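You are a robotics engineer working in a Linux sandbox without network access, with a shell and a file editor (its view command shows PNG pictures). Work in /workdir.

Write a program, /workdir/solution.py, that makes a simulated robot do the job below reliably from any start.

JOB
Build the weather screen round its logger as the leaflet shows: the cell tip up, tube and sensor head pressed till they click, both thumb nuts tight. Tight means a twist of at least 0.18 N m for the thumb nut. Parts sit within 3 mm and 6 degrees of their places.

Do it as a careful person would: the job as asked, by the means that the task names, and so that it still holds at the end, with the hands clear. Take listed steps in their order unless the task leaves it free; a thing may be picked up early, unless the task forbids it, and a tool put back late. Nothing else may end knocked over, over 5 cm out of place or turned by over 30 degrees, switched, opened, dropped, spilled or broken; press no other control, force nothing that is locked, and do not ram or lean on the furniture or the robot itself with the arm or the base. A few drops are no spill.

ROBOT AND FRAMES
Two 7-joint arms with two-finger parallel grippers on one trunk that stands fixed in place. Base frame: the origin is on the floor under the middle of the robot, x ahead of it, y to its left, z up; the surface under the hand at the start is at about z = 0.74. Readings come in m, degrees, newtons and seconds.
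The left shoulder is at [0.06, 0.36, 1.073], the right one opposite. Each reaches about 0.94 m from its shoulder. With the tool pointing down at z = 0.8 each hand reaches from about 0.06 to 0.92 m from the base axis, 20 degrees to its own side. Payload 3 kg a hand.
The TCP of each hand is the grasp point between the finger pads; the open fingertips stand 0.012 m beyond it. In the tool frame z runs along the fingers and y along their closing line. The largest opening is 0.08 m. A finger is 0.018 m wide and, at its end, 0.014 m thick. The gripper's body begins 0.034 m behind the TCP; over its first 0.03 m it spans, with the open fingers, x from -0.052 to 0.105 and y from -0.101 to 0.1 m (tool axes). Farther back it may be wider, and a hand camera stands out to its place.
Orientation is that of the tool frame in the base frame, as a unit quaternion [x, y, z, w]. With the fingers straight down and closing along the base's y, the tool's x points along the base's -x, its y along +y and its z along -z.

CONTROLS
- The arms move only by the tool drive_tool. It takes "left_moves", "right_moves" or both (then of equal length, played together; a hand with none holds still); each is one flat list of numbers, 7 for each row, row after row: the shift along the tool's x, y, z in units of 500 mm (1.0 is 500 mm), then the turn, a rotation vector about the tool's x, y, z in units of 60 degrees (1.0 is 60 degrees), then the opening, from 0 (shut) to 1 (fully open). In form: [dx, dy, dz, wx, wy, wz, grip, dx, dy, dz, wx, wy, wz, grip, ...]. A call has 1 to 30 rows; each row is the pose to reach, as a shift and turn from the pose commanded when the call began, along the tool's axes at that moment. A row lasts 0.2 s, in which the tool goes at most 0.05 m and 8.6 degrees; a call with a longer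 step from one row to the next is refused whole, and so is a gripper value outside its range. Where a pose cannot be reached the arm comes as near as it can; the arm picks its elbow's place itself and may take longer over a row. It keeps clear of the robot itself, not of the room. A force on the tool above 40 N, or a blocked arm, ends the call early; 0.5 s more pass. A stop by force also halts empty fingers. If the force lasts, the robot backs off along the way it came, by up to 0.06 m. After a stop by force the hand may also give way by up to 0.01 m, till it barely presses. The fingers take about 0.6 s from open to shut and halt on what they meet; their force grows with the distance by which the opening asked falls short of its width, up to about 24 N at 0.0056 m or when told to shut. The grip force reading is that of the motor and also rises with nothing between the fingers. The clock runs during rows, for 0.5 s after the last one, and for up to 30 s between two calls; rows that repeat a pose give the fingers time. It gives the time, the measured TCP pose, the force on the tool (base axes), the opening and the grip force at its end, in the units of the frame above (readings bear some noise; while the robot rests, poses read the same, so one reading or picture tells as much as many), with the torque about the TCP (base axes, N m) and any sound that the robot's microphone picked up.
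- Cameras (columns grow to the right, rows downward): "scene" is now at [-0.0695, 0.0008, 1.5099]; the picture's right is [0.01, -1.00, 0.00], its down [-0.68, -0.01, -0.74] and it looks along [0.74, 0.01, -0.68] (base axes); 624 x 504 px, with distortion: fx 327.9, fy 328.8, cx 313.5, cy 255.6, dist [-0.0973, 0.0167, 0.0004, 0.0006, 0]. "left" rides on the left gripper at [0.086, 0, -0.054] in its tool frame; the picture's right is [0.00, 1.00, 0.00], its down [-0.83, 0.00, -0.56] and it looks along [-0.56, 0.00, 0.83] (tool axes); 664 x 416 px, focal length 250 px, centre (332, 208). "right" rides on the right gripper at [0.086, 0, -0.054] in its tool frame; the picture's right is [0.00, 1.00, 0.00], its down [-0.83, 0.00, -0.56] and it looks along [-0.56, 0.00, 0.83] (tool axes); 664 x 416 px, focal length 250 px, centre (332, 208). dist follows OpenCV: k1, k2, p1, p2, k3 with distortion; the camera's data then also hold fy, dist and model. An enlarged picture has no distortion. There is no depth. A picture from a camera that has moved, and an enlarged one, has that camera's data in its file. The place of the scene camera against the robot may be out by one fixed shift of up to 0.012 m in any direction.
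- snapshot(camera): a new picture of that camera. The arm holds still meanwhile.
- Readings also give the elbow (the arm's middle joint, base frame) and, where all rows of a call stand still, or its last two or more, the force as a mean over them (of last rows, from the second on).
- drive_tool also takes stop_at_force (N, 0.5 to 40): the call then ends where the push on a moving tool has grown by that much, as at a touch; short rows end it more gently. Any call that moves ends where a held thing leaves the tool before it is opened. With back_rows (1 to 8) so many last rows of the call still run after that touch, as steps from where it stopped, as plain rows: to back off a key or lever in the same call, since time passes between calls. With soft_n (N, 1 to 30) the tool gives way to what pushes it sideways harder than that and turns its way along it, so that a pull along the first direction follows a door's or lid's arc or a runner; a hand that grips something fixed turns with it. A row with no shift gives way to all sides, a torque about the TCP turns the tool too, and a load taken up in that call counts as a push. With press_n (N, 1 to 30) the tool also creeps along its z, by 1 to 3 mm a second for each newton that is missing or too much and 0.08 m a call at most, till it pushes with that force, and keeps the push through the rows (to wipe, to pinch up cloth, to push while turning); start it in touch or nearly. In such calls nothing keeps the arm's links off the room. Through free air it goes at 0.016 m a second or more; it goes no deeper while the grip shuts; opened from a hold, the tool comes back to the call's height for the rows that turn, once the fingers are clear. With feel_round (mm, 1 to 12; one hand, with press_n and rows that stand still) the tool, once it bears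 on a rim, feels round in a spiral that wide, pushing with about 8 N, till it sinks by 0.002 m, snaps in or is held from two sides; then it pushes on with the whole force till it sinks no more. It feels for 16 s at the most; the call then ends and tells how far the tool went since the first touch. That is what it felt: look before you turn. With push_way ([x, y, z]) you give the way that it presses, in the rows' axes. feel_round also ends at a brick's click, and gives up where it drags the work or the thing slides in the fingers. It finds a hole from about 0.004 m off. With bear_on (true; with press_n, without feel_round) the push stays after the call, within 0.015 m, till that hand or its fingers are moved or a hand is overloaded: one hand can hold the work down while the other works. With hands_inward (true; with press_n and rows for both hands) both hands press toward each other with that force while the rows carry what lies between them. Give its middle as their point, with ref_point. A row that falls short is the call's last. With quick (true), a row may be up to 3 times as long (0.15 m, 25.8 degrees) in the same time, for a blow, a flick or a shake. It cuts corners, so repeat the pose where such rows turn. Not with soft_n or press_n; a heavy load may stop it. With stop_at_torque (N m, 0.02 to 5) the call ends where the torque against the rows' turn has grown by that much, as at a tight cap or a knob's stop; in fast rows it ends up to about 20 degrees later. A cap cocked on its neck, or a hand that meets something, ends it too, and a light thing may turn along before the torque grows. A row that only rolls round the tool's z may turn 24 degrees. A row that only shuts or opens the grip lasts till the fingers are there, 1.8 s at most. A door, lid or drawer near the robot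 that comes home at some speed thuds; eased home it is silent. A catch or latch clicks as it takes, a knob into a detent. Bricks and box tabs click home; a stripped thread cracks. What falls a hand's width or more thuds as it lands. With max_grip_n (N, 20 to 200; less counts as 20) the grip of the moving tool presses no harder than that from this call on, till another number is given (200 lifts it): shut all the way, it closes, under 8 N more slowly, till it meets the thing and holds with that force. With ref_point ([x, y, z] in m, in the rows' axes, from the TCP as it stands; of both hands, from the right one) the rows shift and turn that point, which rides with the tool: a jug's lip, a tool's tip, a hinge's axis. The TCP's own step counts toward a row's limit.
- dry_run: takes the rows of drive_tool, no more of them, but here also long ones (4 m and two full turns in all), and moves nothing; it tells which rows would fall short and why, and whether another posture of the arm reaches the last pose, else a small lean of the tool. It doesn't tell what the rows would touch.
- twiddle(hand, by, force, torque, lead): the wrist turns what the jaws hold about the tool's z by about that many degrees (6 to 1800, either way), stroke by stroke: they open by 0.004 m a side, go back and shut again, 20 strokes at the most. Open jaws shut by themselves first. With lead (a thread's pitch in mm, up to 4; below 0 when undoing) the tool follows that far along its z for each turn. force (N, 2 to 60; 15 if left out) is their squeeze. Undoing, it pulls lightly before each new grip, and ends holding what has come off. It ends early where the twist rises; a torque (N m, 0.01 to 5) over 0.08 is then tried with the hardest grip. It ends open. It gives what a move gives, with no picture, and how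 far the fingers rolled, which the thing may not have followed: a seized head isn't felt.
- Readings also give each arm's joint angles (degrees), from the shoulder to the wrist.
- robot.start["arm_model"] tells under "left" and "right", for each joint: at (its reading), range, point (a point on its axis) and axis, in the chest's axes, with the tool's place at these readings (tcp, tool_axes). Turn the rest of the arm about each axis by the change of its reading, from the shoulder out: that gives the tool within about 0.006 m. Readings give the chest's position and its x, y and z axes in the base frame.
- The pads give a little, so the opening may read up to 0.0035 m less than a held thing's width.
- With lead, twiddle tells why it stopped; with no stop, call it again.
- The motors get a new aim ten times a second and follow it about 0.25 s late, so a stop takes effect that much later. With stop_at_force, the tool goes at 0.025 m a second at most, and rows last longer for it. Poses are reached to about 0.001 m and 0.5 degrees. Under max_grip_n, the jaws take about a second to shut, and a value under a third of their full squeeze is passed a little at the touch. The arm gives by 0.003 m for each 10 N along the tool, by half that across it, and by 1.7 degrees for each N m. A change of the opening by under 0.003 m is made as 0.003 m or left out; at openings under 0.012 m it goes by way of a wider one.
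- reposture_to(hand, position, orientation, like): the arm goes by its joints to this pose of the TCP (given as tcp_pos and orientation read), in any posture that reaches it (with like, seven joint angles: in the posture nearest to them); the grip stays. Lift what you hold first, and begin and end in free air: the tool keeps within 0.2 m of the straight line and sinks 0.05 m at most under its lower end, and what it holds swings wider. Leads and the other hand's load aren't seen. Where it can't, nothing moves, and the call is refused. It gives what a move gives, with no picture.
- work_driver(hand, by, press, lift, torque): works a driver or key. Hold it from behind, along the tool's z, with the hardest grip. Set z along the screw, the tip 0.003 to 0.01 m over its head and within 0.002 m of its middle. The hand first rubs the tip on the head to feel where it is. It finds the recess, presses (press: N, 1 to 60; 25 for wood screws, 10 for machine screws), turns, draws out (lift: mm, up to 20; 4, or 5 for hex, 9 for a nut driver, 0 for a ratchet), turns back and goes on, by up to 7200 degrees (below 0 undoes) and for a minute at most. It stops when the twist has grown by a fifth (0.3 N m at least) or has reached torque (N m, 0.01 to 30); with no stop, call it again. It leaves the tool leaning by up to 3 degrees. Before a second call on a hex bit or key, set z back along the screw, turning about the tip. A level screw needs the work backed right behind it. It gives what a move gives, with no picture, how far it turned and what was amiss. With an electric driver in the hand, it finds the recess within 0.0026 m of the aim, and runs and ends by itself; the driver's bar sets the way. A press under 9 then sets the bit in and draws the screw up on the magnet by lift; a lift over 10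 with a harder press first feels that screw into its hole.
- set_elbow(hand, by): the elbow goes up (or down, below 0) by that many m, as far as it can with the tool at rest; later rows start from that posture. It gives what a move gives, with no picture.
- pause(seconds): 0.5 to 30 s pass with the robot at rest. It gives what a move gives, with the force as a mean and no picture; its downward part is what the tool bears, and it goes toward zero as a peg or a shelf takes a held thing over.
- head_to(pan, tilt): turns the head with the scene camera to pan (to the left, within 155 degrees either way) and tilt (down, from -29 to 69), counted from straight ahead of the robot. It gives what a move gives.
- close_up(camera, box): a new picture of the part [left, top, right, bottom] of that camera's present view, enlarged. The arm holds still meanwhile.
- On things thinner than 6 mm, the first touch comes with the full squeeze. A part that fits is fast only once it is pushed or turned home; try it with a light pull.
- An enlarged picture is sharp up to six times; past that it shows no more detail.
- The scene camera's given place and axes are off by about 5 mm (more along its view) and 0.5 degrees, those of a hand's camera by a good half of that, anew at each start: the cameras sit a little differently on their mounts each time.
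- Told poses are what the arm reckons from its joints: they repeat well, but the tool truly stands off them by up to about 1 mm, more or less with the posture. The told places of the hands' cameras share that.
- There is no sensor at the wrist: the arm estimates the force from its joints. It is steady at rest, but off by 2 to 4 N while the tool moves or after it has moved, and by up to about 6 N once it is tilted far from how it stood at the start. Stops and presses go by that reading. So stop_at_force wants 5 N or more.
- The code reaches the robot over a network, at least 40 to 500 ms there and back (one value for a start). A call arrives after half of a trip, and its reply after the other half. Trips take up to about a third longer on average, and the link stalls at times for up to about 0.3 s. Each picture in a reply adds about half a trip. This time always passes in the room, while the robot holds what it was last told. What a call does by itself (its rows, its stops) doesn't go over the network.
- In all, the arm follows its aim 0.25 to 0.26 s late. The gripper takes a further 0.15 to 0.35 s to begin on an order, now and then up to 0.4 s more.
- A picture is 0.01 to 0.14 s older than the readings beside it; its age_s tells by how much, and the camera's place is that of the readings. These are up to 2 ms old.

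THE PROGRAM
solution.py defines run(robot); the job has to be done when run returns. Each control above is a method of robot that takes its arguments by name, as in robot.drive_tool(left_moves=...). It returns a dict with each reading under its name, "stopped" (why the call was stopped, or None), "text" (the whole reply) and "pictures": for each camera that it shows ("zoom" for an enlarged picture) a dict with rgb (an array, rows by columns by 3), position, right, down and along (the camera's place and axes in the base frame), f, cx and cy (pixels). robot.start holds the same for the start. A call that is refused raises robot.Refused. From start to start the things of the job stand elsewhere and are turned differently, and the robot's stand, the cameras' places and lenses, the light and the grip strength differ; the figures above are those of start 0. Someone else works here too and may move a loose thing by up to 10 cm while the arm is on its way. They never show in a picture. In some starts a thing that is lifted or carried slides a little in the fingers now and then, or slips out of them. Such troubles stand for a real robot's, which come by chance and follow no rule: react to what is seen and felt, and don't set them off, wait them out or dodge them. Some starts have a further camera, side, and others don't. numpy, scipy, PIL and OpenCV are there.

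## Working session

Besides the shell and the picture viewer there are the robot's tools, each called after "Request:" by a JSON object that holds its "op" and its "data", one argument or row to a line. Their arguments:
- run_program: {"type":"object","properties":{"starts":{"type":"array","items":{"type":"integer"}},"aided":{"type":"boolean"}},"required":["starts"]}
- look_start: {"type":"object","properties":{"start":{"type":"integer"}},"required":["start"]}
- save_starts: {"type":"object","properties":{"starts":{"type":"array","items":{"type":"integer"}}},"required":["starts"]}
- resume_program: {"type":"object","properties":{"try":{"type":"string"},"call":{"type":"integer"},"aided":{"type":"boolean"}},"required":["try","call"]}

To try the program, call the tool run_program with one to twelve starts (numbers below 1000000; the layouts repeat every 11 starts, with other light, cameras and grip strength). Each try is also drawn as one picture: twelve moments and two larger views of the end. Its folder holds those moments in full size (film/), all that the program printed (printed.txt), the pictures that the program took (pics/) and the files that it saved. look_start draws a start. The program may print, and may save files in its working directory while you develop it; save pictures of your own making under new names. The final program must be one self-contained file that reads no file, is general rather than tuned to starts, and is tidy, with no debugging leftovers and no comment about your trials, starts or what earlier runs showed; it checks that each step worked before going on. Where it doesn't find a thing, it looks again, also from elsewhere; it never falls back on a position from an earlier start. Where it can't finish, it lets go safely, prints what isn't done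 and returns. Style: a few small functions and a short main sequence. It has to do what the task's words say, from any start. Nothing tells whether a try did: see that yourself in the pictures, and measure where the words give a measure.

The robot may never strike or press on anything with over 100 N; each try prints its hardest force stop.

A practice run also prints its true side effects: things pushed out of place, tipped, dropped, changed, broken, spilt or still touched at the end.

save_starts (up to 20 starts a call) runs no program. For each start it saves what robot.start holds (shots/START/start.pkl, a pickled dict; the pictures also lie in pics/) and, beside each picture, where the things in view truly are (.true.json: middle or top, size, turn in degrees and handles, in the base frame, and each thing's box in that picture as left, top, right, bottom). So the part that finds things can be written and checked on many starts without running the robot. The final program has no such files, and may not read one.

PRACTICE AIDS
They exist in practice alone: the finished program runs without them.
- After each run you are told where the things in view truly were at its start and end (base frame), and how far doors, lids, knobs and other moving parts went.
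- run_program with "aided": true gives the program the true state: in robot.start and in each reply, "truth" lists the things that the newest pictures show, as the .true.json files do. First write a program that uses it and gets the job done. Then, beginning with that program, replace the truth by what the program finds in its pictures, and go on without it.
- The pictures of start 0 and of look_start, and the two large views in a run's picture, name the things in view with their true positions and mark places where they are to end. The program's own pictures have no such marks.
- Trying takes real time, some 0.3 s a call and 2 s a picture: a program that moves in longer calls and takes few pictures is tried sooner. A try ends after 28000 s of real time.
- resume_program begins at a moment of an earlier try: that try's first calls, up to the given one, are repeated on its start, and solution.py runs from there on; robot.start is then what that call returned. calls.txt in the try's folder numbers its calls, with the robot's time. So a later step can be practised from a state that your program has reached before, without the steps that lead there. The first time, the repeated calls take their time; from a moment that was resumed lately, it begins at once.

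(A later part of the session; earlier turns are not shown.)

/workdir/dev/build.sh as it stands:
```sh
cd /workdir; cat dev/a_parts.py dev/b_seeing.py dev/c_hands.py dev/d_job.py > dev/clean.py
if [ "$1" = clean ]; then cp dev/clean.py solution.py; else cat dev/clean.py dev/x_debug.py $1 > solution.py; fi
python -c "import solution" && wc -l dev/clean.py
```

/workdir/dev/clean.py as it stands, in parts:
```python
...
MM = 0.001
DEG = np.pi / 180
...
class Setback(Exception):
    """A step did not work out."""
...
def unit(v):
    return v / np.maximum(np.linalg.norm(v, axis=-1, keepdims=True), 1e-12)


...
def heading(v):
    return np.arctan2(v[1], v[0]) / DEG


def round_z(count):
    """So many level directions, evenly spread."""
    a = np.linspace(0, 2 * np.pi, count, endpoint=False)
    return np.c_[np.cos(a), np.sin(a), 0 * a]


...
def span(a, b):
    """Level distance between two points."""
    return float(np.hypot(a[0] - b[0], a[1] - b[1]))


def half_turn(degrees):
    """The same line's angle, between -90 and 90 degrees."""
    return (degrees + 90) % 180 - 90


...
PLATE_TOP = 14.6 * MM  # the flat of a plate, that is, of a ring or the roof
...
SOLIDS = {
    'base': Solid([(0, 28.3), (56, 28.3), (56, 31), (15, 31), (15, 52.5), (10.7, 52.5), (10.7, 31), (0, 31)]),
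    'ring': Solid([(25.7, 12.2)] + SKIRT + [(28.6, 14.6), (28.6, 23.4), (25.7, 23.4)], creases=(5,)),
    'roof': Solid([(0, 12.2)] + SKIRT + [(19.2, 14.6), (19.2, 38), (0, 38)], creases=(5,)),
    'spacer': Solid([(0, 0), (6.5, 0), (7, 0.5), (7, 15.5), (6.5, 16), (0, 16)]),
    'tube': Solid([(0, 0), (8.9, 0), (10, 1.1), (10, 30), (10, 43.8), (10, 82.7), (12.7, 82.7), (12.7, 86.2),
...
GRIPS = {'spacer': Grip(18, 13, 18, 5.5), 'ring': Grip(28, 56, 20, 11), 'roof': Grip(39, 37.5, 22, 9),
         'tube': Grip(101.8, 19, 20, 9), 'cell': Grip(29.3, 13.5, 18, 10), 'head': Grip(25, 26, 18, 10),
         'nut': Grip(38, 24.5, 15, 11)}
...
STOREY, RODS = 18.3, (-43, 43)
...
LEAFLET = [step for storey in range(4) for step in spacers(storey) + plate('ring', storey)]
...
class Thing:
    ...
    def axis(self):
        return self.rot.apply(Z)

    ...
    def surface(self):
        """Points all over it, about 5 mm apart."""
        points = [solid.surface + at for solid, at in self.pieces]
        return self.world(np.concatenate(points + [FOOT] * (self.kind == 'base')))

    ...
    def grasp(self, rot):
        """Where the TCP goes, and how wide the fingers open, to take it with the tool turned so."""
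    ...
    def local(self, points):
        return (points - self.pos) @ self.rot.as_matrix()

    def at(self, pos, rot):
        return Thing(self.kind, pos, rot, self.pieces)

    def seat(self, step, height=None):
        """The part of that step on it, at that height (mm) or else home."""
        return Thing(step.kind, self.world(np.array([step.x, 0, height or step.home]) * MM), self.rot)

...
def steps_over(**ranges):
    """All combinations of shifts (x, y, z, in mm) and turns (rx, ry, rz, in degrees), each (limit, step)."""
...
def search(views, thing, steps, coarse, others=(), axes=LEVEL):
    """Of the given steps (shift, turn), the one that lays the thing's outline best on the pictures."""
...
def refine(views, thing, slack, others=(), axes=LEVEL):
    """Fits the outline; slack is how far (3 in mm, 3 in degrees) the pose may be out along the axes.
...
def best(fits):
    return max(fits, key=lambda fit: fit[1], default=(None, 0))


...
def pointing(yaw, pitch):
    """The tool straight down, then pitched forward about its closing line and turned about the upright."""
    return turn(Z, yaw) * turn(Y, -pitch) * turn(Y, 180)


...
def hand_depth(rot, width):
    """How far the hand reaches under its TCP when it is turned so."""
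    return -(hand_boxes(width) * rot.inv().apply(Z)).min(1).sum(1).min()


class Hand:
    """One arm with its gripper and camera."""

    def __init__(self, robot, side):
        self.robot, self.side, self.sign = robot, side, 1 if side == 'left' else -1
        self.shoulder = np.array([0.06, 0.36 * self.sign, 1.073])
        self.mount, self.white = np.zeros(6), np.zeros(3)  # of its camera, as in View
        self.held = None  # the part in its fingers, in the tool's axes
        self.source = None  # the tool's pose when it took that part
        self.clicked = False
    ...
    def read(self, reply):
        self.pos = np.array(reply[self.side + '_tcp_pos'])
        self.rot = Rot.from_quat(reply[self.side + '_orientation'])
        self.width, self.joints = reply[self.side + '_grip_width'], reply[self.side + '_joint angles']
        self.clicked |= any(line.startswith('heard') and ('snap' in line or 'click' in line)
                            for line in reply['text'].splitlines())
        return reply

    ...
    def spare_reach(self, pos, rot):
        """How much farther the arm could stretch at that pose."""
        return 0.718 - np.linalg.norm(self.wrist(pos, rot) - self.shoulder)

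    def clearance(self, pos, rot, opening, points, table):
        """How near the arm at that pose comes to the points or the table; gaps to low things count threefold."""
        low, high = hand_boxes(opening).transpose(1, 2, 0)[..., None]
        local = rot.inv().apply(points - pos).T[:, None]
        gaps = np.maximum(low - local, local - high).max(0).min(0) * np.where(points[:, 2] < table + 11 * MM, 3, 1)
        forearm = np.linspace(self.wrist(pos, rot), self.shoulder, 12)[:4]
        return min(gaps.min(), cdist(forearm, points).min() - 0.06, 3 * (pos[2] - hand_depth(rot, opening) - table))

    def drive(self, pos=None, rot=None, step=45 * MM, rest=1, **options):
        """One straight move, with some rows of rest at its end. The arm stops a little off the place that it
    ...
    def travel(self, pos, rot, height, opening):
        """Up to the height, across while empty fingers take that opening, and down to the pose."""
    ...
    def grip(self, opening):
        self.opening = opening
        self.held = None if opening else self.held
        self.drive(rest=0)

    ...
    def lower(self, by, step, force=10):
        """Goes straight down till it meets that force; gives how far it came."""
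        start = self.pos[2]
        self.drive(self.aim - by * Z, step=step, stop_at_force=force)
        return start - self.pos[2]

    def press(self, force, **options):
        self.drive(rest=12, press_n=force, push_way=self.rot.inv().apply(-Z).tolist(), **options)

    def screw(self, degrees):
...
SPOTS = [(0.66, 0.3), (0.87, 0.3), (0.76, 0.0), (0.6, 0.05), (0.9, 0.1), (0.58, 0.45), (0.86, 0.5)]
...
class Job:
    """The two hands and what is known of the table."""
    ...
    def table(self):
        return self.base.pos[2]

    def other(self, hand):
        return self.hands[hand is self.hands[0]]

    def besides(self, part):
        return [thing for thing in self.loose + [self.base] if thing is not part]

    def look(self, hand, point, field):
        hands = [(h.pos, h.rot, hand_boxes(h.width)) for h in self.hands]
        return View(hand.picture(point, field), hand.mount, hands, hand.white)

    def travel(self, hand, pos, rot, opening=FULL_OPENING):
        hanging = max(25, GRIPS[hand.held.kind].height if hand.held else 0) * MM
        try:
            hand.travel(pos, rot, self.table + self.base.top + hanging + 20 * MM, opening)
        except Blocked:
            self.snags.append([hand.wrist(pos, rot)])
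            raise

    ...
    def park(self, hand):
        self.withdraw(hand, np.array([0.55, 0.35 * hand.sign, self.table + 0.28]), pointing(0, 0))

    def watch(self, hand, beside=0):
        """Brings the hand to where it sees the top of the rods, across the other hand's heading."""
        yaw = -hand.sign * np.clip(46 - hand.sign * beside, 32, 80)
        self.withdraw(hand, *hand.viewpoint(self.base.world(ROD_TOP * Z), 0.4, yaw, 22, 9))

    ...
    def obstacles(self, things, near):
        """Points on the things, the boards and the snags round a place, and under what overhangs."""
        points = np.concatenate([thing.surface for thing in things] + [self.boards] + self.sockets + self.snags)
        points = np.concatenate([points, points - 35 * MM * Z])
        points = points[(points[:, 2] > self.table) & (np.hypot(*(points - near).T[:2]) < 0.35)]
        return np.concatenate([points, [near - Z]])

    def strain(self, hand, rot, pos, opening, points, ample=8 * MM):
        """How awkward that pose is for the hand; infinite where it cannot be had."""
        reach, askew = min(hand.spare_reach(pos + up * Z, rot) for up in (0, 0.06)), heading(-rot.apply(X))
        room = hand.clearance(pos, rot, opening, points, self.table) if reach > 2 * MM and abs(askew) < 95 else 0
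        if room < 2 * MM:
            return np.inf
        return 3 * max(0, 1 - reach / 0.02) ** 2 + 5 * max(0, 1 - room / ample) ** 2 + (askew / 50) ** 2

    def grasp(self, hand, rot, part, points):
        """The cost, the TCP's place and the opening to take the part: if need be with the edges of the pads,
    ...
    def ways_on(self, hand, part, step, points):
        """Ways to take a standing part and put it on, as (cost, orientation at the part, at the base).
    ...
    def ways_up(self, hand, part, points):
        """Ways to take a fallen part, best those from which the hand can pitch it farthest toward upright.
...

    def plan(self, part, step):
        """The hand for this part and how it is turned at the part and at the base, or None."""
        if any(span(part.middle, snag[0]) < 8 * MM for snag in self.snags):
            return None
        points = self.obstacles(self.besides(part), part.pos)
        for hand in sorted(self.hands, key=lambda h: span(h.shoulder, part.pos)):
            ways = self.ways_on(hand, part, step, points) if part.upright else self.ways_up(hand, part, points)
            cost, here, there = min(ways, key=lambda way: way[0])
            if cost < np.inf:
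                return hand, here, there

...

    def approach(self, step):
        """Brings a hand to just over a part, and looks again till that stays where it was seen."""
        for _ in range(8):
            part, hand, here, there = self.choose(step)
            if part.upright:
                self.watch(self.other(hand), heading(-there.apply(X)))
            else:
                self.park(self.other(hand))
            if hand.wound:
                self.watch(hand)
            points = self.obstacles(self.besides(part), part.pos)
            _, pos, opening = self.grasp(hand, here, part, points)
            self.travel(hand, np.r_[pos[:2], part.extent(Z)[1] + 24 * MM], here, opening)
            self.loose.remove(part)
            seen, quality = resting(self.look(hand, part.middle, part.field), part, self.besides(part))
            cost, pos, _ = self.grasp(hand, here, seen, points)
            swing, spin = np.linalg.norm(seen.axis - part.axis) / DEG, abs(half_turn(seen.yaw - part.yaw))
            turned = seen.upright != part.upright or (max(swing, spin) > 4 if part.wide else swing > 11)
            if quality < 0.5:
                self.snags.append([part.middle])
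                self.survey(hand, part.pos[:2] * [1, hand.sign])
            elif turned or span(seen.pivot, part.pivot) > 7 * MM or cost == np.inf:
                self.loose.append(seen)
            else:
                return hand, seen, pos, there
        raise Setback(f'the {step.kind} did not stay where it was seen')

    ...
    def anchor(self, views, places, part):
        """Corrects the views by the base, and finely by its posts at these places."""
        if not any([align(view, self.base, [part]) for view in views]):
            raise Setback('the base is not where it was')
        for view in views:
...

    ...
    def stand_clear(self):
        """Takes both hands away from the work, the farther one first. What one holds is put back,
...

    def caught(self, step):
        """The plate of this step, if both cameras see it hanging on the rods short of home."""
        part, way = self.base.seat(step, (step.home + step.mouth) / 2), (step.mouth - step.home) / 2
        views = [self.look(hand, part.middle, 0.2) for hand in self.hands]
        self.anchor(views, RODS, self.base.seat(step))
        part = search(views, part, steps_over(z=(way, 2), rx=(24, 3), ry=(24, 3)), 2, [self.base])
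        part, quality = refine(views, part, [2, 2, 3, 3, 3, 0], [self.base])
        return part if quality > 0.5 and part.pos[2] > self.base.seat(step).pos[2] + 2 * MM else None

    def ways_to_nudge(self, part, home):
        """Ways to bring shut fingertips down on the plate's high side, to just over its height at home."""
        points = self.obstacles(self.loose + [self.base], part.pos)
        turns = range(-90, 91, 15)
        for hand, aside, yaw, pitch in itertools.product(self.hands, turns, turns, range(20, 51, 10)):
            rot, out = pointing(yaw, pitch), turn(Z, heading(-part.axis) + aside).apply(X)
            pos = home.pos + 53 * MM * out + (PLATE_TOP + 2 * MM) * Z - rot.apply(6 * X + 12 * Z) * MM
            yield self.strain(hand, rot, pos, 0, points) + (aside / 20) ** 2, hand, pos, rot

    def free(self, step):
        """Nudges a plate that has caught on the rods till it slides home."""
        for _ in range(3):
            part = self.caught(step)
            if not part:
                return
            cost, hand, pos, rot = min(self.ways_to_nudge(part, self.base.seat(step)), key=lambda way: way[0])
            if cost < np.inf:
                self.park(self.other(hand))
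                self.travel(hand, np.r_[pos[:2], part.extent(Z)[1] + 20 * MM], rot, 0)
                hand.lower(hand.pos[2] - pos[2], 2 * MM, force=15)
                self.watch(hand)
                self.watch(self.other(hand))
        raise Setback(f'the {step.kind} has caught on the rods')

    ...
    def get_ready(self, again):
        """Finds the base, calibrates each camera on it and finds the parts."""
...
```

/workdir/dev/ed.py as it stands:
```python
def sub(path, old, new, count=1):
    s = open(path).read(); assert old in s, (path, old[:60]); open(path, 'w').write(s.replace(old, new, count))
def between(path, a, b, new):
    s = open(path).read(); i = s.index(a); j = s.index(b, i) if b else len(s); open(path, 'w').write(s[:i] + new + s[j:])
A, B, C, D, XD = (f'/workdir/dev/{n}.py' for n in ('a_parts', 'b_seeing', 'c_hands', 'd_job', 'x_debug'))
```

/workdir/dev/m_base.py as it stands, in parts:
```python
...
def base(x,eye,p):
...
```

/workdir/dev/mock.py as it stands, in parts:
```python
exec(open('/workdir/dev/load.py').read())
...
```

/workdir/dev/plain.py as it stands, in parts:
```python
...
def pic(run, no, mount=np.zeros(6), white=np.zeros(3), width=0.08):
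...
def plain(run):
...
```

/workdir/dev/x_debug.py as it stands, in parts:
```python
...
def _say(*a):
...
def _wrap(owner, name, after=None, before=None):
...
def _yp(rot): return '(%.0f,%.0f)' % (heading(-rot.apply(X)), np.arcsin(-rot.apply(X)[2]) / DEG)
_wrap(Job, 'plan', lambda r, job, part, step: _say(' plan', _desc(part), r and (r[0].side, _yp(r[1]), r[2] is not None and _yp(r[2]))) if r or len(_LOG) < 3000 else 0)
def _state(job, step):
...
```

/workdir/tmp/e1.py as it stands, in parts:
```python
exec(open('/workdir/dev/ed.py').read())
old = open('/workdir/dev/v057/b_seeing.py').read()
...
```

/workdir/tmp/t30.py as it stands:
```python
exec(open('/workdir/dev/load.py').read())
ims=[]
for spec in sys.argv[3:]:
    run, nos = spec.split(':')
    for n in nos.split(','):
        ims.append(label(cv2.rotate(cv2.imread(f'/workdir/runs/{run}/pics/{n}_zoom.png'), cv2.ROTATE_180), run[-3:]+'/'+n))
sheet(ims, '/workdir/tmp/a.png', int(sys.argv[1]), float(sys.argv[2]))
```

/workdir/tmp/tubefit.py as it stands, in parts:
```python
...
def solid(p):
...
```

View /workdir/tmp/a.png

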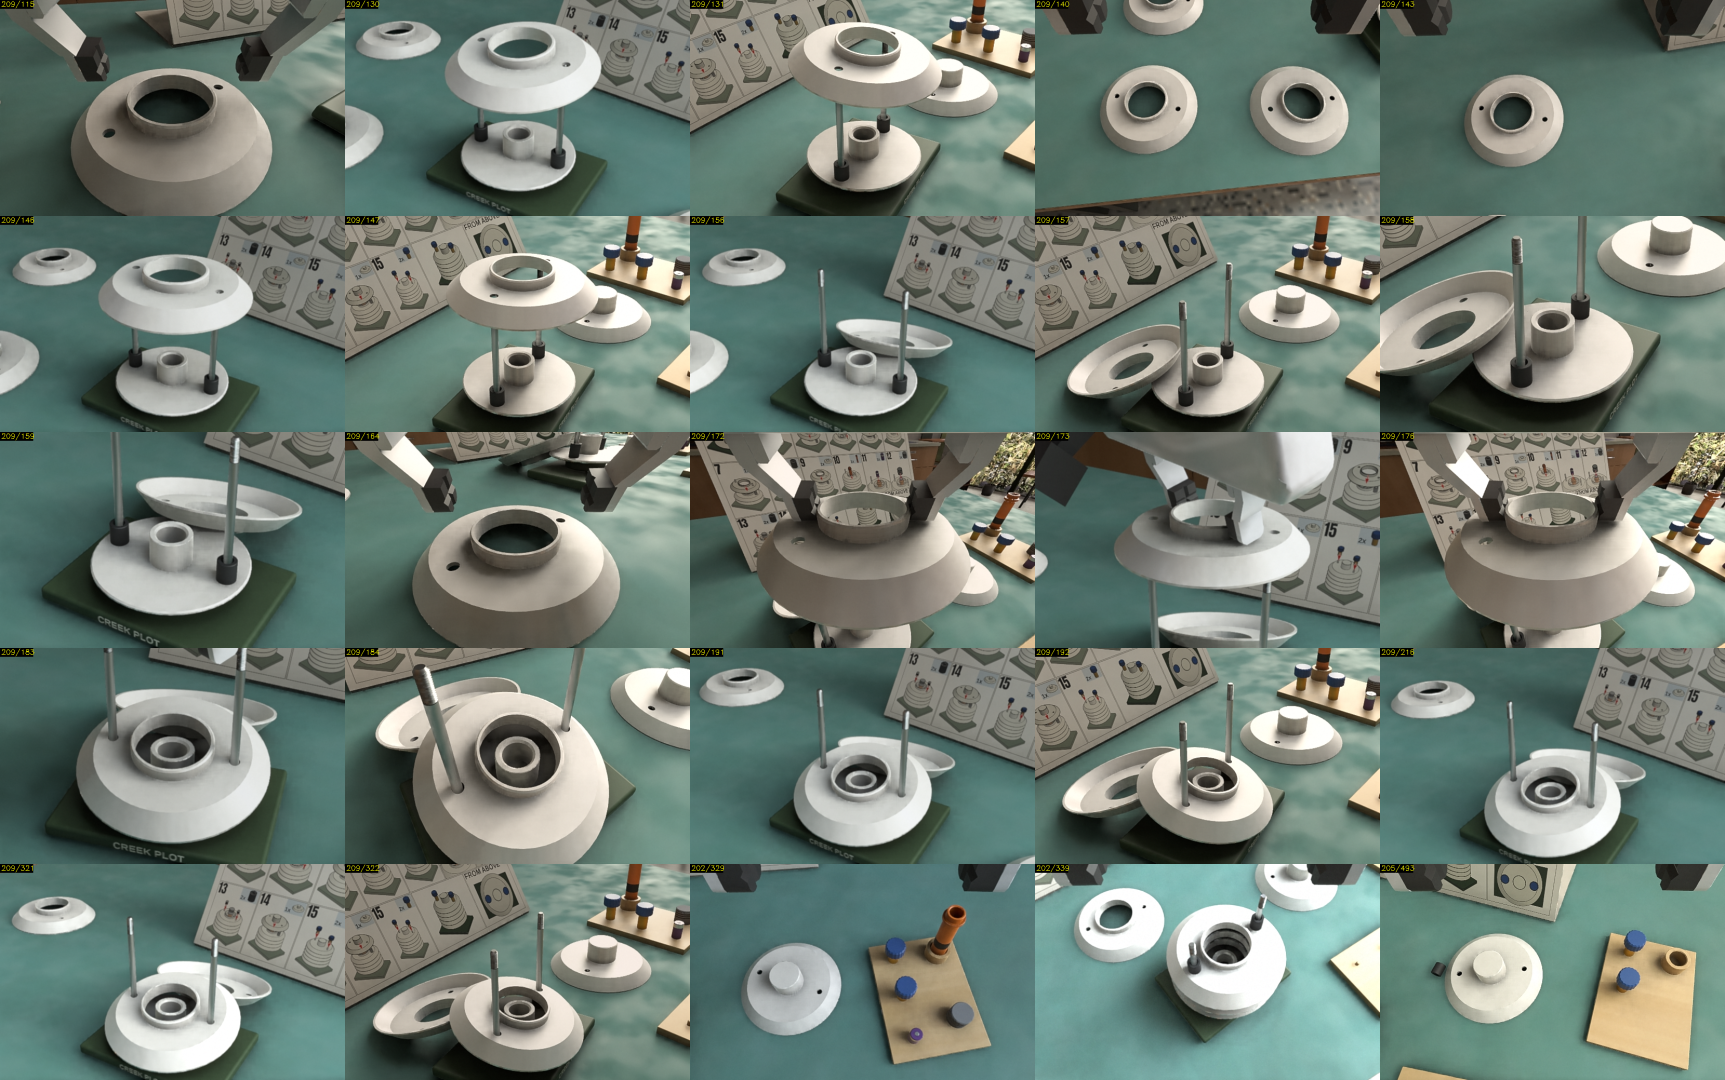

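```bash
cd /workdir && cat > tmp/t41.py <<'E'
exec(open('/workdir/dev/plain.py').read())
def yp(rot): return '(%.0f,%.0f)' % (heading(-rot.apply(X)), np.arcsin(-rot.apply(X)[2]) / DEG)
def state(run, k, views):
    job, survey = plain(run)
    for s in LEAFLET[:k]: job.base.pieces.append((SOLIDS[s.kind], np.array([s.x,0,s.home])*MM))
    for i, no in enumerate(views): survey(job.hands[i % 2], no)
    return job
job = state('065_start202', 11, [322, 326, 329, 332, 336, 339])
ring = [t for t in job.loose if t.kind == 'ring'][0]; print(ring.pos*1000, ring.yaw, job.base.yaw)
pts = job.obstacles(job.besides(ring), ring.pos); step = LEAFLET[11]
for h in job.hands:
  print(h.side)
  for pitch in range(20, 66, 5):
    row = []
    for yaw in range(-56, 41, 8):
        rot = pointing(yaw, pitch); pos, op = ring.grasp(rot)
        row.append('%4.0f/%3.0f' % (min(h.spare_reach(pos + up*Z, rot) for up in (0, .06))*1000, h.clearance(pos, rot, op, pts, job.table)*1000))
    print(pitch, ' '.join(row))
h = job.hands[1]; grip = GRIPS['ring']
pos, op = job.base.seat(step, step.leave + grip.height).pos, (grip.width + grip.leave) * MM
stack = job.base.surface[job.base.surface[:, 2] > pos[2] - 0.06]
print('at base')
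for pitch in range(20, 66, 5):
    print(pitch, ' '.join('%8.0f' % (h.clearance(pos, pointing(yaw, pitch), op, stack, job.table)*1000) for yaw in range(-56, 41, 8)), ' depth', hand_depth(pointing(0, pitch), op)*1000)
E
python tmp/t41.py; sed -n 95,135p runs/065_start209/calls.txt | tr '\n' ';'
```

```text
[895.3  81.1 740.1] -89.50297283891183 -78.88375961840096
right
20 -141/  9 -132/  6 -123/  0 -115/ -2 -108/  0 -102/  5  -96/  7  -92/  4  -89/ -5  -87/-10  -86/-11  -86/-11  -87/-11
25 -141/  9 -130/  6 -119/ -0 -110/ -4 -101/ -3  -93/  0  -87/ -6  -82/-11  -78/-14  -76/-14  -75/-15  -75/-16  -76/-15
30 -142/  9 -129/  6 -116/ -0 -105/ -6  -95/ -7  -86/-10  -79/-18  -74/-24  -70/-26  -67/-25  -66/-22  -66/-17  -67/-14
35 -144/-11 -128/-11 -114/-11 -101/-11  -90/-11  -80/-18  -72/-28  -67/-34  -62/-34  -60/-30  -58/-25  -59/-20  -60/-19
40 -145/-38 -128/-38 -112/-38  -98/-38  -86/-38  -75/-38  -67/-38  -61/-38  -57/-38  -54/-38  -53/-38  -53/-38  -55/-38
45 -148/-65 -129/-65 -112/-65  -96/-65  -82/-65  -71/-65  -63/-65  -57/-65  -53/-65  -51/-65  -50/-65  -50/-65  -51/-65
50 -151/-90 -130/-90 -111/-90  -94/-90  -80/-90  -68/-90  -59/-90  -54/-90  -51/-90  -50/-90  -50/-90  -50/-90  -50/-90
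55 -154/-114 -132/-114 -112/-114  -94/-114  -78/-114  -66/-114  -57/-114  -52/-114  -50/-114  -50/-114  -51/-114  -51/-114  -50/-114
60 -158/-136 -134/-136 -113/-136  -94/-136  -77/-136  -65/-136  -56/-136  -51/-136  -50/-136  -52/-136  -54/-136  -54/-136  -52/-136
65 -162/-157 -137/-157 -115/-157  -94/-157  -77/-157  -64/-157  -55/-157  -50/-157  -50/-157  -54/-157  -60/-157  -59/-157  -54/-157
left
20  -34/  9  -30/  6  -26/  0  -24/ -2  -23/  0  -23/  5  -24/ 15  -25/  5  -28/ -5  -33/-10  -38/-11  -44/-11  -51/-11
25  -26/  9  -20/  6  -16/ -0  -14/ -4  -12/ -3  -12/  0  -13/ 10  -15/  5  -19/ -5  -23/-11  -29/-15  -37/-16  -45/-15
30  -18/  9  -12/  6   -8/ -0   -5/ -6   -3/ -7   -3/ -4   -4/  3   -7/ -1  -10/ -6  -16/-11  -22/-13  -31/-14  -41/-14
35  -12/-11   -5/-11   -1/-11    2/-11    3/-11    4/-11    3/-11    0/-13   -4/-11   -9/-15  -16/-18  -26/-19  -37/-18
40   -6/-38   -0/-38    4/-38    7/-38    8/-38    8/-38    7/-38    5/-38    2/-38   -4/-38  -11/-38  -21/-38  -34/-38
45   -2/-65    4/-65    8/-65   10/-65   11/-65   11/-65   10/-65    9/-65    6/-65    0/-65   -8/-65  -18/-65  -31/-65
50    1/-90    7/-90   10/-90   11/-90   11/-90   11/-90   11/-90   11/-90    8/-90    3/-90   -5/-90  -16/-90  -30/-90
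55    3/-114    8/-114   11/-114   11/-114    9/-114    9/-114   10/-114   11/-114   10/-114    5/-114   -3/-114  -14/-114  -29/-114
60    4/-136    9/-136   11/-136    9/-136    6/-136    5/-136    8/-136   11/-136   11/-136    7/-136   -2/-136  -14/-136  -29/-136
65    4/-157   10/-157   11/-157    7/-157    1/-157   -1/-157    5/-157   10/-157   11/-157    7/-157   -1/-157  -14/-157  -30/-157
at base
20        3        4        5        7        5        1       -3       -5       -7       -7       -5       -2        1  depth 13.328432309384917
25        1        2        3        5        4        0       -2       -5       -7       -7       -5       -2        1  depth 13.411403014883998
30       -2       -1        1        3        4       -1       -3       -5       -7       -7       -4       -3        1  depth 22.189110867544656
35       -4       -2       -1        2        2       -1       -3       -6       -7       -7       -5       -3       -1  depth 31.55520426674513
40       -6       -4       -2        1        2       -1       -3       -6       -7       -7       -5       -3        0  depth 40.68114350792241
45       -7       -6       -3       -0        2       -2       -3       -6       -7       -7       -6       -3       -1  depth 49.49747468305834
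50       -9       -7       -4       -1        2       -2       -3       -7       -7       -7       -6       -3       -1  depth 57.93710018846383
55      -10       -7       -5       -1        2       -1       -3       -7       -7       -7       -6       -3       -1  depth 65.93578937805754
60      -10       -8       -5       -2       -1       -2       -3       -7       -7       -7       -6       -3       -1  depth 73.43266739736606
65      -11       -8       -7       -7       -7       -7       -7       -7       -7       -7       -7       -7       -7  depth 80.37067847792378
95 146.2 s close_up;96 147.6 s drive_tool;97 149.6 s drive_tool;98 151.3 s drive_tool;99 152.7 s drive_tool;100 154.3 s drive_tool;101 156.2 s drive_tool;102 157.4 s drive_tool;103 159.4 s drive_tool;104 162.4 s drive_tool;105 163.7 s drive_tool;106 166.1 s drive_tool;107 168.4 s drive_tool;108 168.6 s close_up;109 168.7 s close_up;110 171.5 s drive_tool;111 171.6 s close_up;112 183.9 s drive_tool;113 184.0 s close_up;114 198.6 s drive_tool;115 201.0 s drive_tool;116 201.1 s close_up;117 221.3 s drive_tool;118 221.4 s close_up;119 234.3 s drive_tool;120 234.4 s close_up;121 234.6 s close_up;122 238.5 s drive_tool;123 240.9 s drive_tool;124 242.1 s drive_tool;125 246.3 s drive_tool;126 247.7 s drive_tool;127 250.1 s drive_tool;128 252.5 s drive_tool;129 252.6 s close_up;130 252.7 s close_up;131 253.7 s close_up;132 253.9 s close_up;133 255.7 s drive_tool;134 258.9 s drive_tool;135 262.3 s drive_tool;
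```

```bash
cd /workdir && python tmp/t30.py 4 0.6 065_start202:057,119,122,332 065_start205:468,476,484,487,497,500,503,513
```

```text
(no output)
```

View /workdir/tmp/a.png

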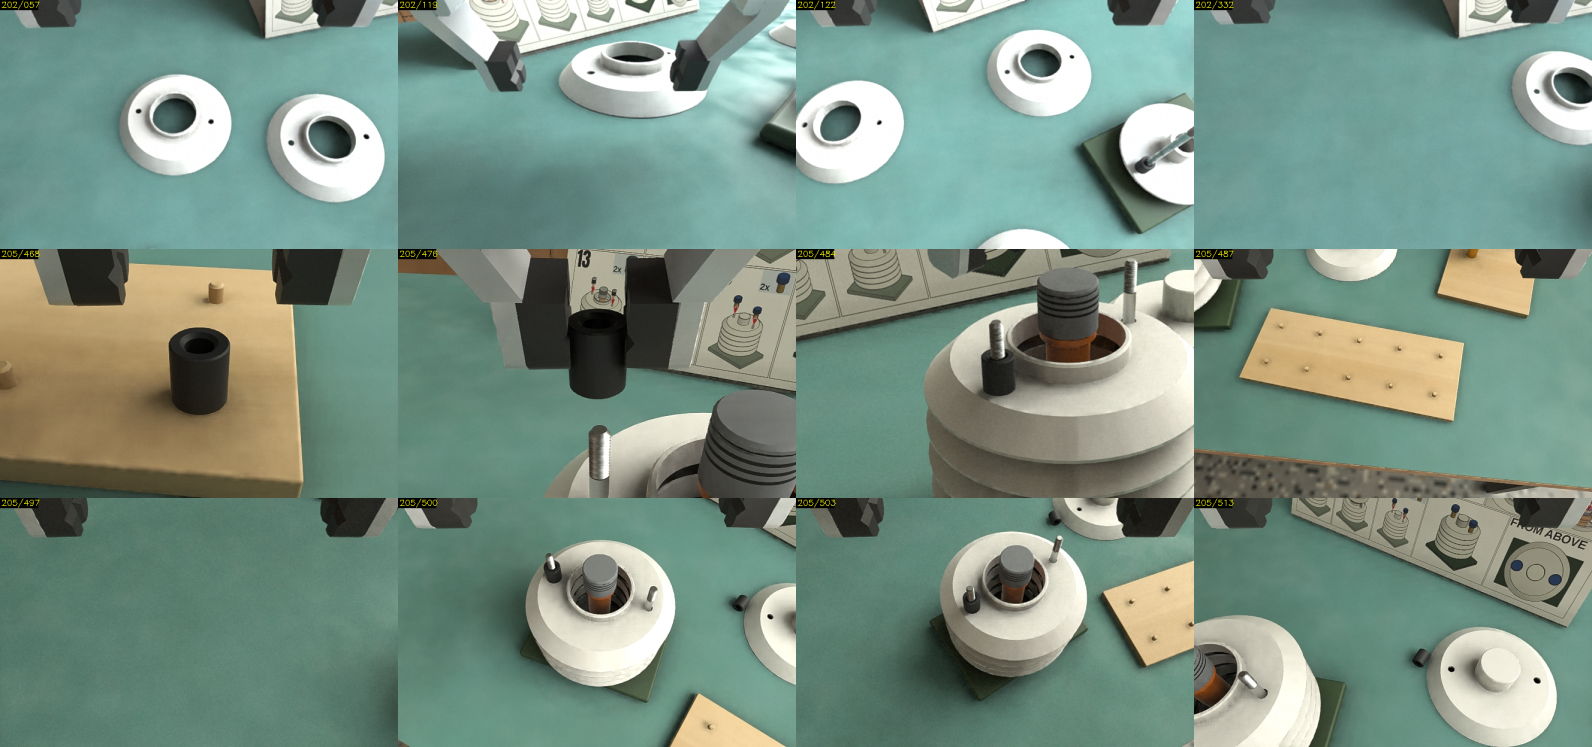

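```bash
cd /workdir && cat > tmp/lib41.py <<'E'
exec(open('/workdir/dev/plain.py').read())
def yp(rot): return '(%.0f,%.0f)' % (heading(-rot.apply(X)), np.arcsin(-rot.apply(X)[2]) / DEG)
def state(run, k, views, missed=()):
    job, survey = plain(run); job.missed = set(missed)
    for s in LEAFLET[:k]: job.base.pieces.append((SOLIDS[s.kind], np.array([s.x,0,s.home])*MM))
    for i, no in views: survey(job.hands[i], no)
    return job
E
cat > tmp/t42.py <<'E'
exec(open('/workdir/tmp/lib41.py').read())
for k, views in (16, [(0, 487), (0, 493)]), (9, [(0, 279), (0, 282)]):
    job = state('065_start205', k, views, ['spacer'])
    for t in job.loose:
        if not t.plumb or t.wide: print(t.kind, t.pos*1000, round(t.lean), round(heading(t.axis)))
    sp = [t for t in job.loose if t.kind == 'spacer' and not t.plumb]
    if not sp: continue
    sp = sp[0]
    print(job.plan(sp, LEAFLET[k]))
    job.loose = [t for t in job.loose if t.kind != 'roof']
    pts = job.obstacles(job.besides(sp), sp.pos)
    print([(round(c), yp(r)) for c, r, _ in job.ways_up(job.hands[0], sp, pts) if c < np.inf])
job = state('065_start209', 2, [])
R, L = job.hands
vs = iter([pic('065_start209', 146, R.mount, R.white), pic('065_start209', 147, L.mount, L.white)]); job.look = lambda *a: next(vs)
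p = job.caught(LEAFLET[2]); print(job.base.local(p.pos)*1000, p.lean); job.loose.append(p); pl = job.plan(p, LEAFLET[2]); print(pl and (pl[0].side, yp(pl[1]), yp(pl[2])))
E
python tmp/t42.py; grep caught runs/060_start166/log.txt runs/058*/log.txt | cut -c1-170
```

```text
spacer [ 868.2 -144.3  746.9] 90 165
roof [ 859.8 -218.1  739.6] 0 0
None
[(16, '(-15,14)'), (16, '(-15,22)'), (51, '(63,22)')]
spacer [ 868.4 -144.5  746.9] 90 165
roof [ 859.9 -218.3  739.6] 0 0
None
[(16, '(-15,14)'), (11, '(-15,22)'), (28, '(-3,14)'), (51, '(63,22)')]
[  3.6  -1.3 124.3] 0.7302609903180919
('right', '(-24,10)', '(-24,10)')
runs/060_start166/log.txt: 275.3   fit57 v[34, 35] caught q=0.54 ring [779.3  -3.7 784.7] tilt [-1.5 -9. ] yaw -94.0
runs/060_start166/log.txt: 275.3   caught ring [779.3  -3.7 784.7] tilt [-1.5 -9. ] yaw -94.0
runs/060_start166/log.txt: 296.9   fit62 v[36, 37] caught q=0.55 ring [778.5  -5.4 776.2] tilt [0.8 0.2] yaw -94.2
runs/060_start166/log.txt: 296.9   caught None
runs/058_start157/log.txt: 293.2   fit14 v[8, 9] caught q=0.76 ring [771.6 -16.7 784.7] tilt [-3.1 -8.7] yaw -96.4
runs/058_start157/log.txt: 293.2   caught ring [771.6 -16.7 784.7] tilt [-3.1 -8.7] yaw -96.4
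runs/058_start157/log.txt: 317.3   fit19 v[10, 11] caught q=0.84 ring [771.  -18.4 776.3] tilt [-0.2  0.3] yaw -96.6
runs/058_start157/log.txt: 317.3   caught None
```

```bash
cd /workdir && python - <<'E'
exec(open('/workdir/dev/ed.py').read())
sub(C, '''    def press(self, force, **options):
        self.drive(rest=12, press_n=force, push_way=self.rot.inv().apply(-Z).tolist(), **options)
''', '''    def press(self, force, rest=12, **options):
        self.drive(rest=rest, press_n=force, push_way=self.rot.inv().apply(-Z).tolist(), **options)
''')
sub(C, '''class Hand:
''', '''def fingertips_on(plate, out, rot):
    """The TCP's place at which shut fingertips touch the flat of a level plate, that far out from its axis."""
    return plate.pos + out + PLATE_TOP * Z - rot.apply(6 * X + 12 * Z) * MM


class Hand:
''')
sub(D, "pos = home.pos + 53 * MM * out + (PLATE_TOP + 2 * MM) * Z - rot.apply(6 * X + 12 * Z) * MM", "pos = fingertips_on(home, 53 * MM * out, rot) + 2 * MM * Z")
between(D, "    def plan(self, part, step):", "    def approach(self, step):", '''    def plan(self, part, step, others):
        """The hand for this part and how it is turned at the part and at the base, or None."""
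        if any(span(part.middle, snag[0]) < 8 * MM for snag in self.snags):
            return None
        points = self.obstacles(others, part.pos)
        for hand in sorted(self.hands, key=lambda h: span(h.shoulder, part.pos)):
            ways = self.ways_on(hand, part, step, points) if part.upright else self.ways_up(hand, part, points)
            cost, here, there = min(ways, key=lambda way: way[0])
            if cost < np.inf:
                return hand, here, there

    def free_shifts(self, plate):
        """Shifts along the table by which the plate runs into nothing, the roomiest first."""
        points = self.obstacles(self.besides(plate), plate.pos)[:, :2]
        shifts = np.concatenate([round_z(16) * mm * MM for mm in (40, 70)])
        shifts = shifts[(shifts[:, 0] < max(0.8 - plate.pos[0], MM)) & (plate.pos[0] + shifts[:, 0] > 0.6)]
        room = cdist((plate.pos + shifts)[:, :2], points).min(1) - plate.solid.radius
        return [shifts[i] for i in np.argsort(shifts[:, 0] / 4 - np.minimum(room, 0.04)) if room[i] > 6 * MM]

    def ways_to_slide(self, plate, shift):
        """Ways to bring shut fingertips to just over the plate's flat, such that the hand can follow the shift."""
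        before, after = (self.obstacles(self.besides(left_out), plate.pos) for left_out in (None, plate))
        for hand, out, yaw, pitch in itertools.product(self.hands, round_z(12), range(-60, 61, 20), (0, 10, 20, 29)):
            rot = pointing(yaw, pitch)
            pos = fingertips_on(plate, 46 * MM * out, rot) + 5 * MM * Z
            cost = self.strain(hand, rot, pos, 0, before, 3 * MM) + self.strain(hand, rot, pos + shift, 0, after)
            yield cost + pitch / 20 - out @ unit(shift), hand, pos, rot

    def slide(self, hand, pos, rot, shift):
        """Presses lightly on the plate under that place and draws it along the table."""
        self.park(self.other(hand))
        self.travel(hand, pos + 0.03 * Z, rot, 0)
        hand.lower(39 * MM, 2 * MM, force=8)
        hand.press(10, rest=1, pos=hand.aim + shift, step=4 * MM)
        self.survey(hand, (pos + shift)[:2] * [1, hand.sign])

    def make_room(self, part, step):
        """Slides a plate that is out of reach, or in the way of the part, if that helps; says whether it did."""
        for plate in [t for t in self.loose if t.wide and t.plumb and span(t.pos, part.pos) < 0.15]:
            for shift in self.free_shifts(plate):
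                moved = plate.at(plate.pos + shift, plate.rot)
                others = [moved if thing is plate else thing for thing in self.besides(part)]
                if self.plan(moved if part is plate else part, step, others):
                    cost, *way = min(self.ways_to_slide(plate, shift), key=lambda way: way[0])
                    if cost < np.inf:
                        self.slide(*way, shift)
                        return True
        return False

    def choose(self, step):
        """A part for this step that can be taken, a fallen one first; makes room or looks round if there is none."""
        for spot, hand in itertools.product(SPOTS + SPOTS[:1], self.hands):
            parts = [thing for thing in self.loose if thing.kind == step.kind]
            for part in sorted(parts, key=lambda t: (t.plumb, span(t.pos, self.base.pos))):
                plan = self.plan(part, step, self.besides(part))
                if plan:
                    return part, *plan
            self.missed.add(step.kind)
            any(self.make_room(part, step) for part in parts)
            self.watch(self.other(hand))
            self.survey(hand, spot)
        self.snags.clear()
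        raise Setback(f'no {step.kind} was found within reach')

''')
between(D, "    def caught(self, step):", "    def ways_to_nudge(", '''    def caught(self, step):
        """The plate of this step, if both cameras see it hanging on the rods short of home, or lying on their tips."""
        part, way = self.base.seat(step, (step.home + step.mouth) / 2), (step.mouth - step.home) / 2
        views = [self.look(hand, part.middle, 0.2) for hand in self.hands]
        self.anchor(views, RODS, self.base.seat(step))
        guesses = [search(views, part, steps_over(z=(way, 2), rx=(24, 3), ry=(24, 3)), 2, [self.base]),
                   search(views, self.base.seat(step, step.mouth), steps_over(x=(20, 2), y=(20, 2)), 2, [self.base])]
        part, quality = best(refine(views, guess, [2, 2, 3, 3, 3, 0], [self.base]) for guess in guesses)
        return part if quality > 0.5 and part.pos[2] > self.base.seat(step).pos[2] + 2 * MM else None

''')
sub(D, '''        """Nudges a plate that has caught on the rods till it slides home."""
        for _ in range(3):
            part = self.caught(step)
            if not part:
                return
''', '''        """Nudges a plate that has caught on the rods till it slides home; one at their tips is to be taken again."""
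        for _ in range(3):
            part = self.caught(step)
            if not part:
                return
            if part.pos[2] > self.base.seat(step, step.mouth - 12).pos[2]:
                return self.loose.append(part)
''')
sub(XD, "_wrap(Job, 'plan', lambda r, job, part, step:", "_wrap(Job, 'slide', before=lambda job, hand, pos, rot, shift: _say('  SLIDE', hand.side, pos * 1000, _yp(rot), shift * 1000))\n_wrap(Job, 'plan', lambda r, job, part, step, others:")
E
cat > dev/r10.py <<'E'
def _run(robot):
    job = Job(robot); job.get_ready(False)
    for kind, y, k in ('roof', 0, 0), ('ring', 0.17, 0), ('ring', 0.37, 2):
        plate = min([t for t in job.loose if t.kind == kind], key=lambda t: span(t.pos, [0.87, y]))
        shift = job.free_shifts(plate)[k]
        cost, *way = min(job.ways_to_slide(plate, shift), key=lambda way: way[0])
        if cost == np.inf: print('no way'); continue
        job.slide(*way, shift)
        now = min([t for t in job.loose if t.kind == kind], key=lambda t: span(t.pos, plate.pos + shift / 2))
        print(kind, _yp(way[2]), 'asked', shift[:2] * 1000, 'went', (now.pos - plate.pos)[:2] * 1000, 'turned %.0f' % half_turn(now.yaw - plate.yaw))
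    job.stand_clear()
E
cat > tmp/t43.py <<'E'
exec(open('/workdir/tmp/lib41.py').read())
Job.slide = lambda job, hand, pos, rot, shift: print('SLIDE', hand.side, pos*1000, yp(rot), shift*1000, 'reach', hand.spare_reach(pos, rot)*1000)
job = state('065_start205', 16, [(0, 487), (0, 493)], ['spacer']); t0 = time.time()
print(job.make_room([t for t in job.loose if t.kind == 'spacer'][0], LEAFLET[16]), time.time() - t0)
job = state('065_start202', 11, [(1, 339)], ['ring']); t0 = time.time()
print(job.make_room([t for t in job.loose if t.kind == 'ring'][0], LEAFLET[11]), time.time() - t0)
E
python tmp/t43.py; sh dev/build.sh dev/r10.py
```

```text
False 0.0019118785858154297
False 0.0012240409851074219
1383 dev/clean.py
```

Request:
{"op": "run_program", "data": {
  "starts": [202,205]
}}

```text
start 202: the program ran to its end; ended at 87 s after 43 calls; force stops 0; side effects: none; picture: runs/066_start202/film.png
truly, at the start (base frame, m): screen base middle [0.744, -0.013, 0.808], turned -79.0 degrees; louvre ring middle [0.648, 0.179, 0.752], turned -88.0 degrees; louvre ring middle [0.669, 0.364, 0.752], turned -122.0 degrees; louvre ring middle [0.835, 0.158, 0.752], turned -89.0 degrees; louvre ring middle [0.878, 0.33, 0.752], turned -103.0 degrees; screen roof middle [0.846, -0.205, 0.759], turned -105.0 degrees; spacer middle [0.625, -0.188, 0.757], turned -85.0 degrees; spacer middle [0.629, -0.238, 0.757], turned -85.0 degrees; spacer middle [0.634, -0.288, 0.757], turned -85.0 degrees; spacer middle [0.638, -0.338, 0.757], turned -85.0 degrees; spacer middle [0.643, -0.387, 0.757], turned -85.0 degrees; spacer middle [0.675, -0.184, 0.757], turned -85.0 degrees; spacer middle [0.679, -0.234, 0.757], turned -85.0 degrees; spacer middle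 [0.684, -0.283, 0.757], turned -85.0 degrees; spacer middle [0.688, -0.333, 0.757], turned -85.0 degrees; spacer middle [0.693, -0.383, 0.757], turned -85.0 degrees
truly, at the end (base frame, m): screen base middle [0.744, -0.013, 0.808], turned -79.0 degrees; louvre ring middle [0.648, 0.179, 0.752], turned -88.0 degrees; louvre ring middle [0.669, 0.364, 0.752], turned -122.0 degrees; louvre ring middle [0.835, 0.158, 0.752], turned -89.0 degrees; louvre ring middle [0.878, 0.33, 0.752], turned -103.0 degrees; screen roof middle [0.846, -0.205, 0.759], turned -105.0 degrees; spacer middle [0.625, -0.188, 0.757], turned -85.0 degrees; spacer middle [0.629, -0.238, 0.757], turned -85.0 degrees; spacer middle [0.634, -0.288, 0.757], turned -85.0 degrees; spacer middle [0.638, -0.338, 0.757], turned -85.0 degrees; spacer middle [0.643, -0.387, 0.757], turned -85.0 degrees; spacer middle [0.675, -0.184, 0.757], turned -85.0 degrees; spacer middle [0.679, -0.234, 0.757], turned -85.0 degrees; spacer middle [0.684, -0.283, 0.757], turned -85.0 degrees; spacer middle [0.688, -0.333, 0.757], turned -85.0 degrees; spacer middle [0.693, -0.383, 0.757], turned -85.0 degrees
Traceback (most recent call last):
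  File "solution.py", line 1468, in run
    _run(_Counting(robot))
    ~~~~^^^^^^^^^^^^^^^^^^
  File "solution.py", line 1479, in _run
    shift = job.free_shifts(plate)[k]
            ~~~~~~~~~~~~~~~~~~~~~~^^^
IndexError: list index out of range

cpu 13 []

start 205: the program ran to its end; ended at 70 s after 43 calls; force stops 0; side effects: none; picture: runs/066_start205/film.png
truly, at the start (base frame, m): screen base middle [0.746, -0.01, 0.808], turned -84.0 degrees; louvre ring middle [0.675, 0.17, 0.752], turned -82.0 degrees; louvre ring middle [0.688, 0.368, 0.752], turned -90.0 degrees; louvre ring middle [0.845, 0.17, 0.752], turned -70.0 degrees; louvre ring middle [0.851, 0.389, 0.752], turned -76.0 degrees; screen roof middle [0.859, -0.219, 0.759], turned -81.0 degrees; spacer middle [0.656, -0.15, 0.757], turned -97.0 degrees; spacer middle [0.651, -0.199, 0.757], turned -97.0 degrees; spacer middle [0.645, -0.249, 0.757], turned -97.0 degrees; spacer middle [0.639, -0.299, 0.757], turned -97.0 degrees; spacer middle [0.633, -0.348, 0.757], turned -97.0 degrees; spacer middle [0.706, -0.155, 0.757], turned -97.0 degrees; spacer middle [0.7, -0.205, 0.757], turned -97.0 degrees; spacer middle [0.695, -0.255, 0.757], turned -97.0 degrees; spacer middle [0.689, -0.304, 0.757], turned -97.0 degrees; spacer middle [0.683, -0.354, 0.757], turned -97.0 degrees
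truly, at the end (base frame, m): screen base middle [0.746, -0.01, 0.808], turned -84.0 degrees; louvre ring middle [0.675, 0.17, 0.752], turned -82.0 degrees; louvre ring middle [0.688, 0.368, 0.752], turned -90.0 degrees; louvre ring middle [0.845, 0.17, 0.752], turned -70.0 degrees; louvre ring middle [0.851, 0.389, 0.752], turned -76.0 degrees; screen roof middle [0.859, -0.219, 0.759], turned -81.0 degrees; spacer middle [0.656, -0.15, 0.757], turned -97.0 degrees; spacer middle [0.651, -0.199, 0.757], turned -97.0 degrees; spacer middle [0.645, -0.249, 0.757], turned -97.0 degrees; spacer middle [0.639, -0.299, 0.757], turned -97.0 degrees; spacer middle [0.633, -0.348, 0.757], turned -97.0 degrees; spacer middle [0.706, -0.155, 0.757], turned -97.0 degrees; spacer middle [0.7, -0.205, 0.757], turned -97.0 degrees; spacer middle [0.695, -0.255, 0.757], turned -97.0 degrees; spacer middle [0.689, -0.304, 0.757], turned -97.0 degrees; spacer middle [0.683, -0.354, 0.757], turned -97.0 degrees
Traceback (most recent call last):
  File "solution.py", line 1468, in run
    _run(_Counting(robot))
    ~~~~^^^^^^^^^^^^^^^^^^
  File "solution.py", line 1479, in _run
    shift = job.free_shifts(plate)[k]
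            ~~~~~~~~~~~~~~~~~~~~~~^^^
IndexError: list index out of range

cpu 13 []
```

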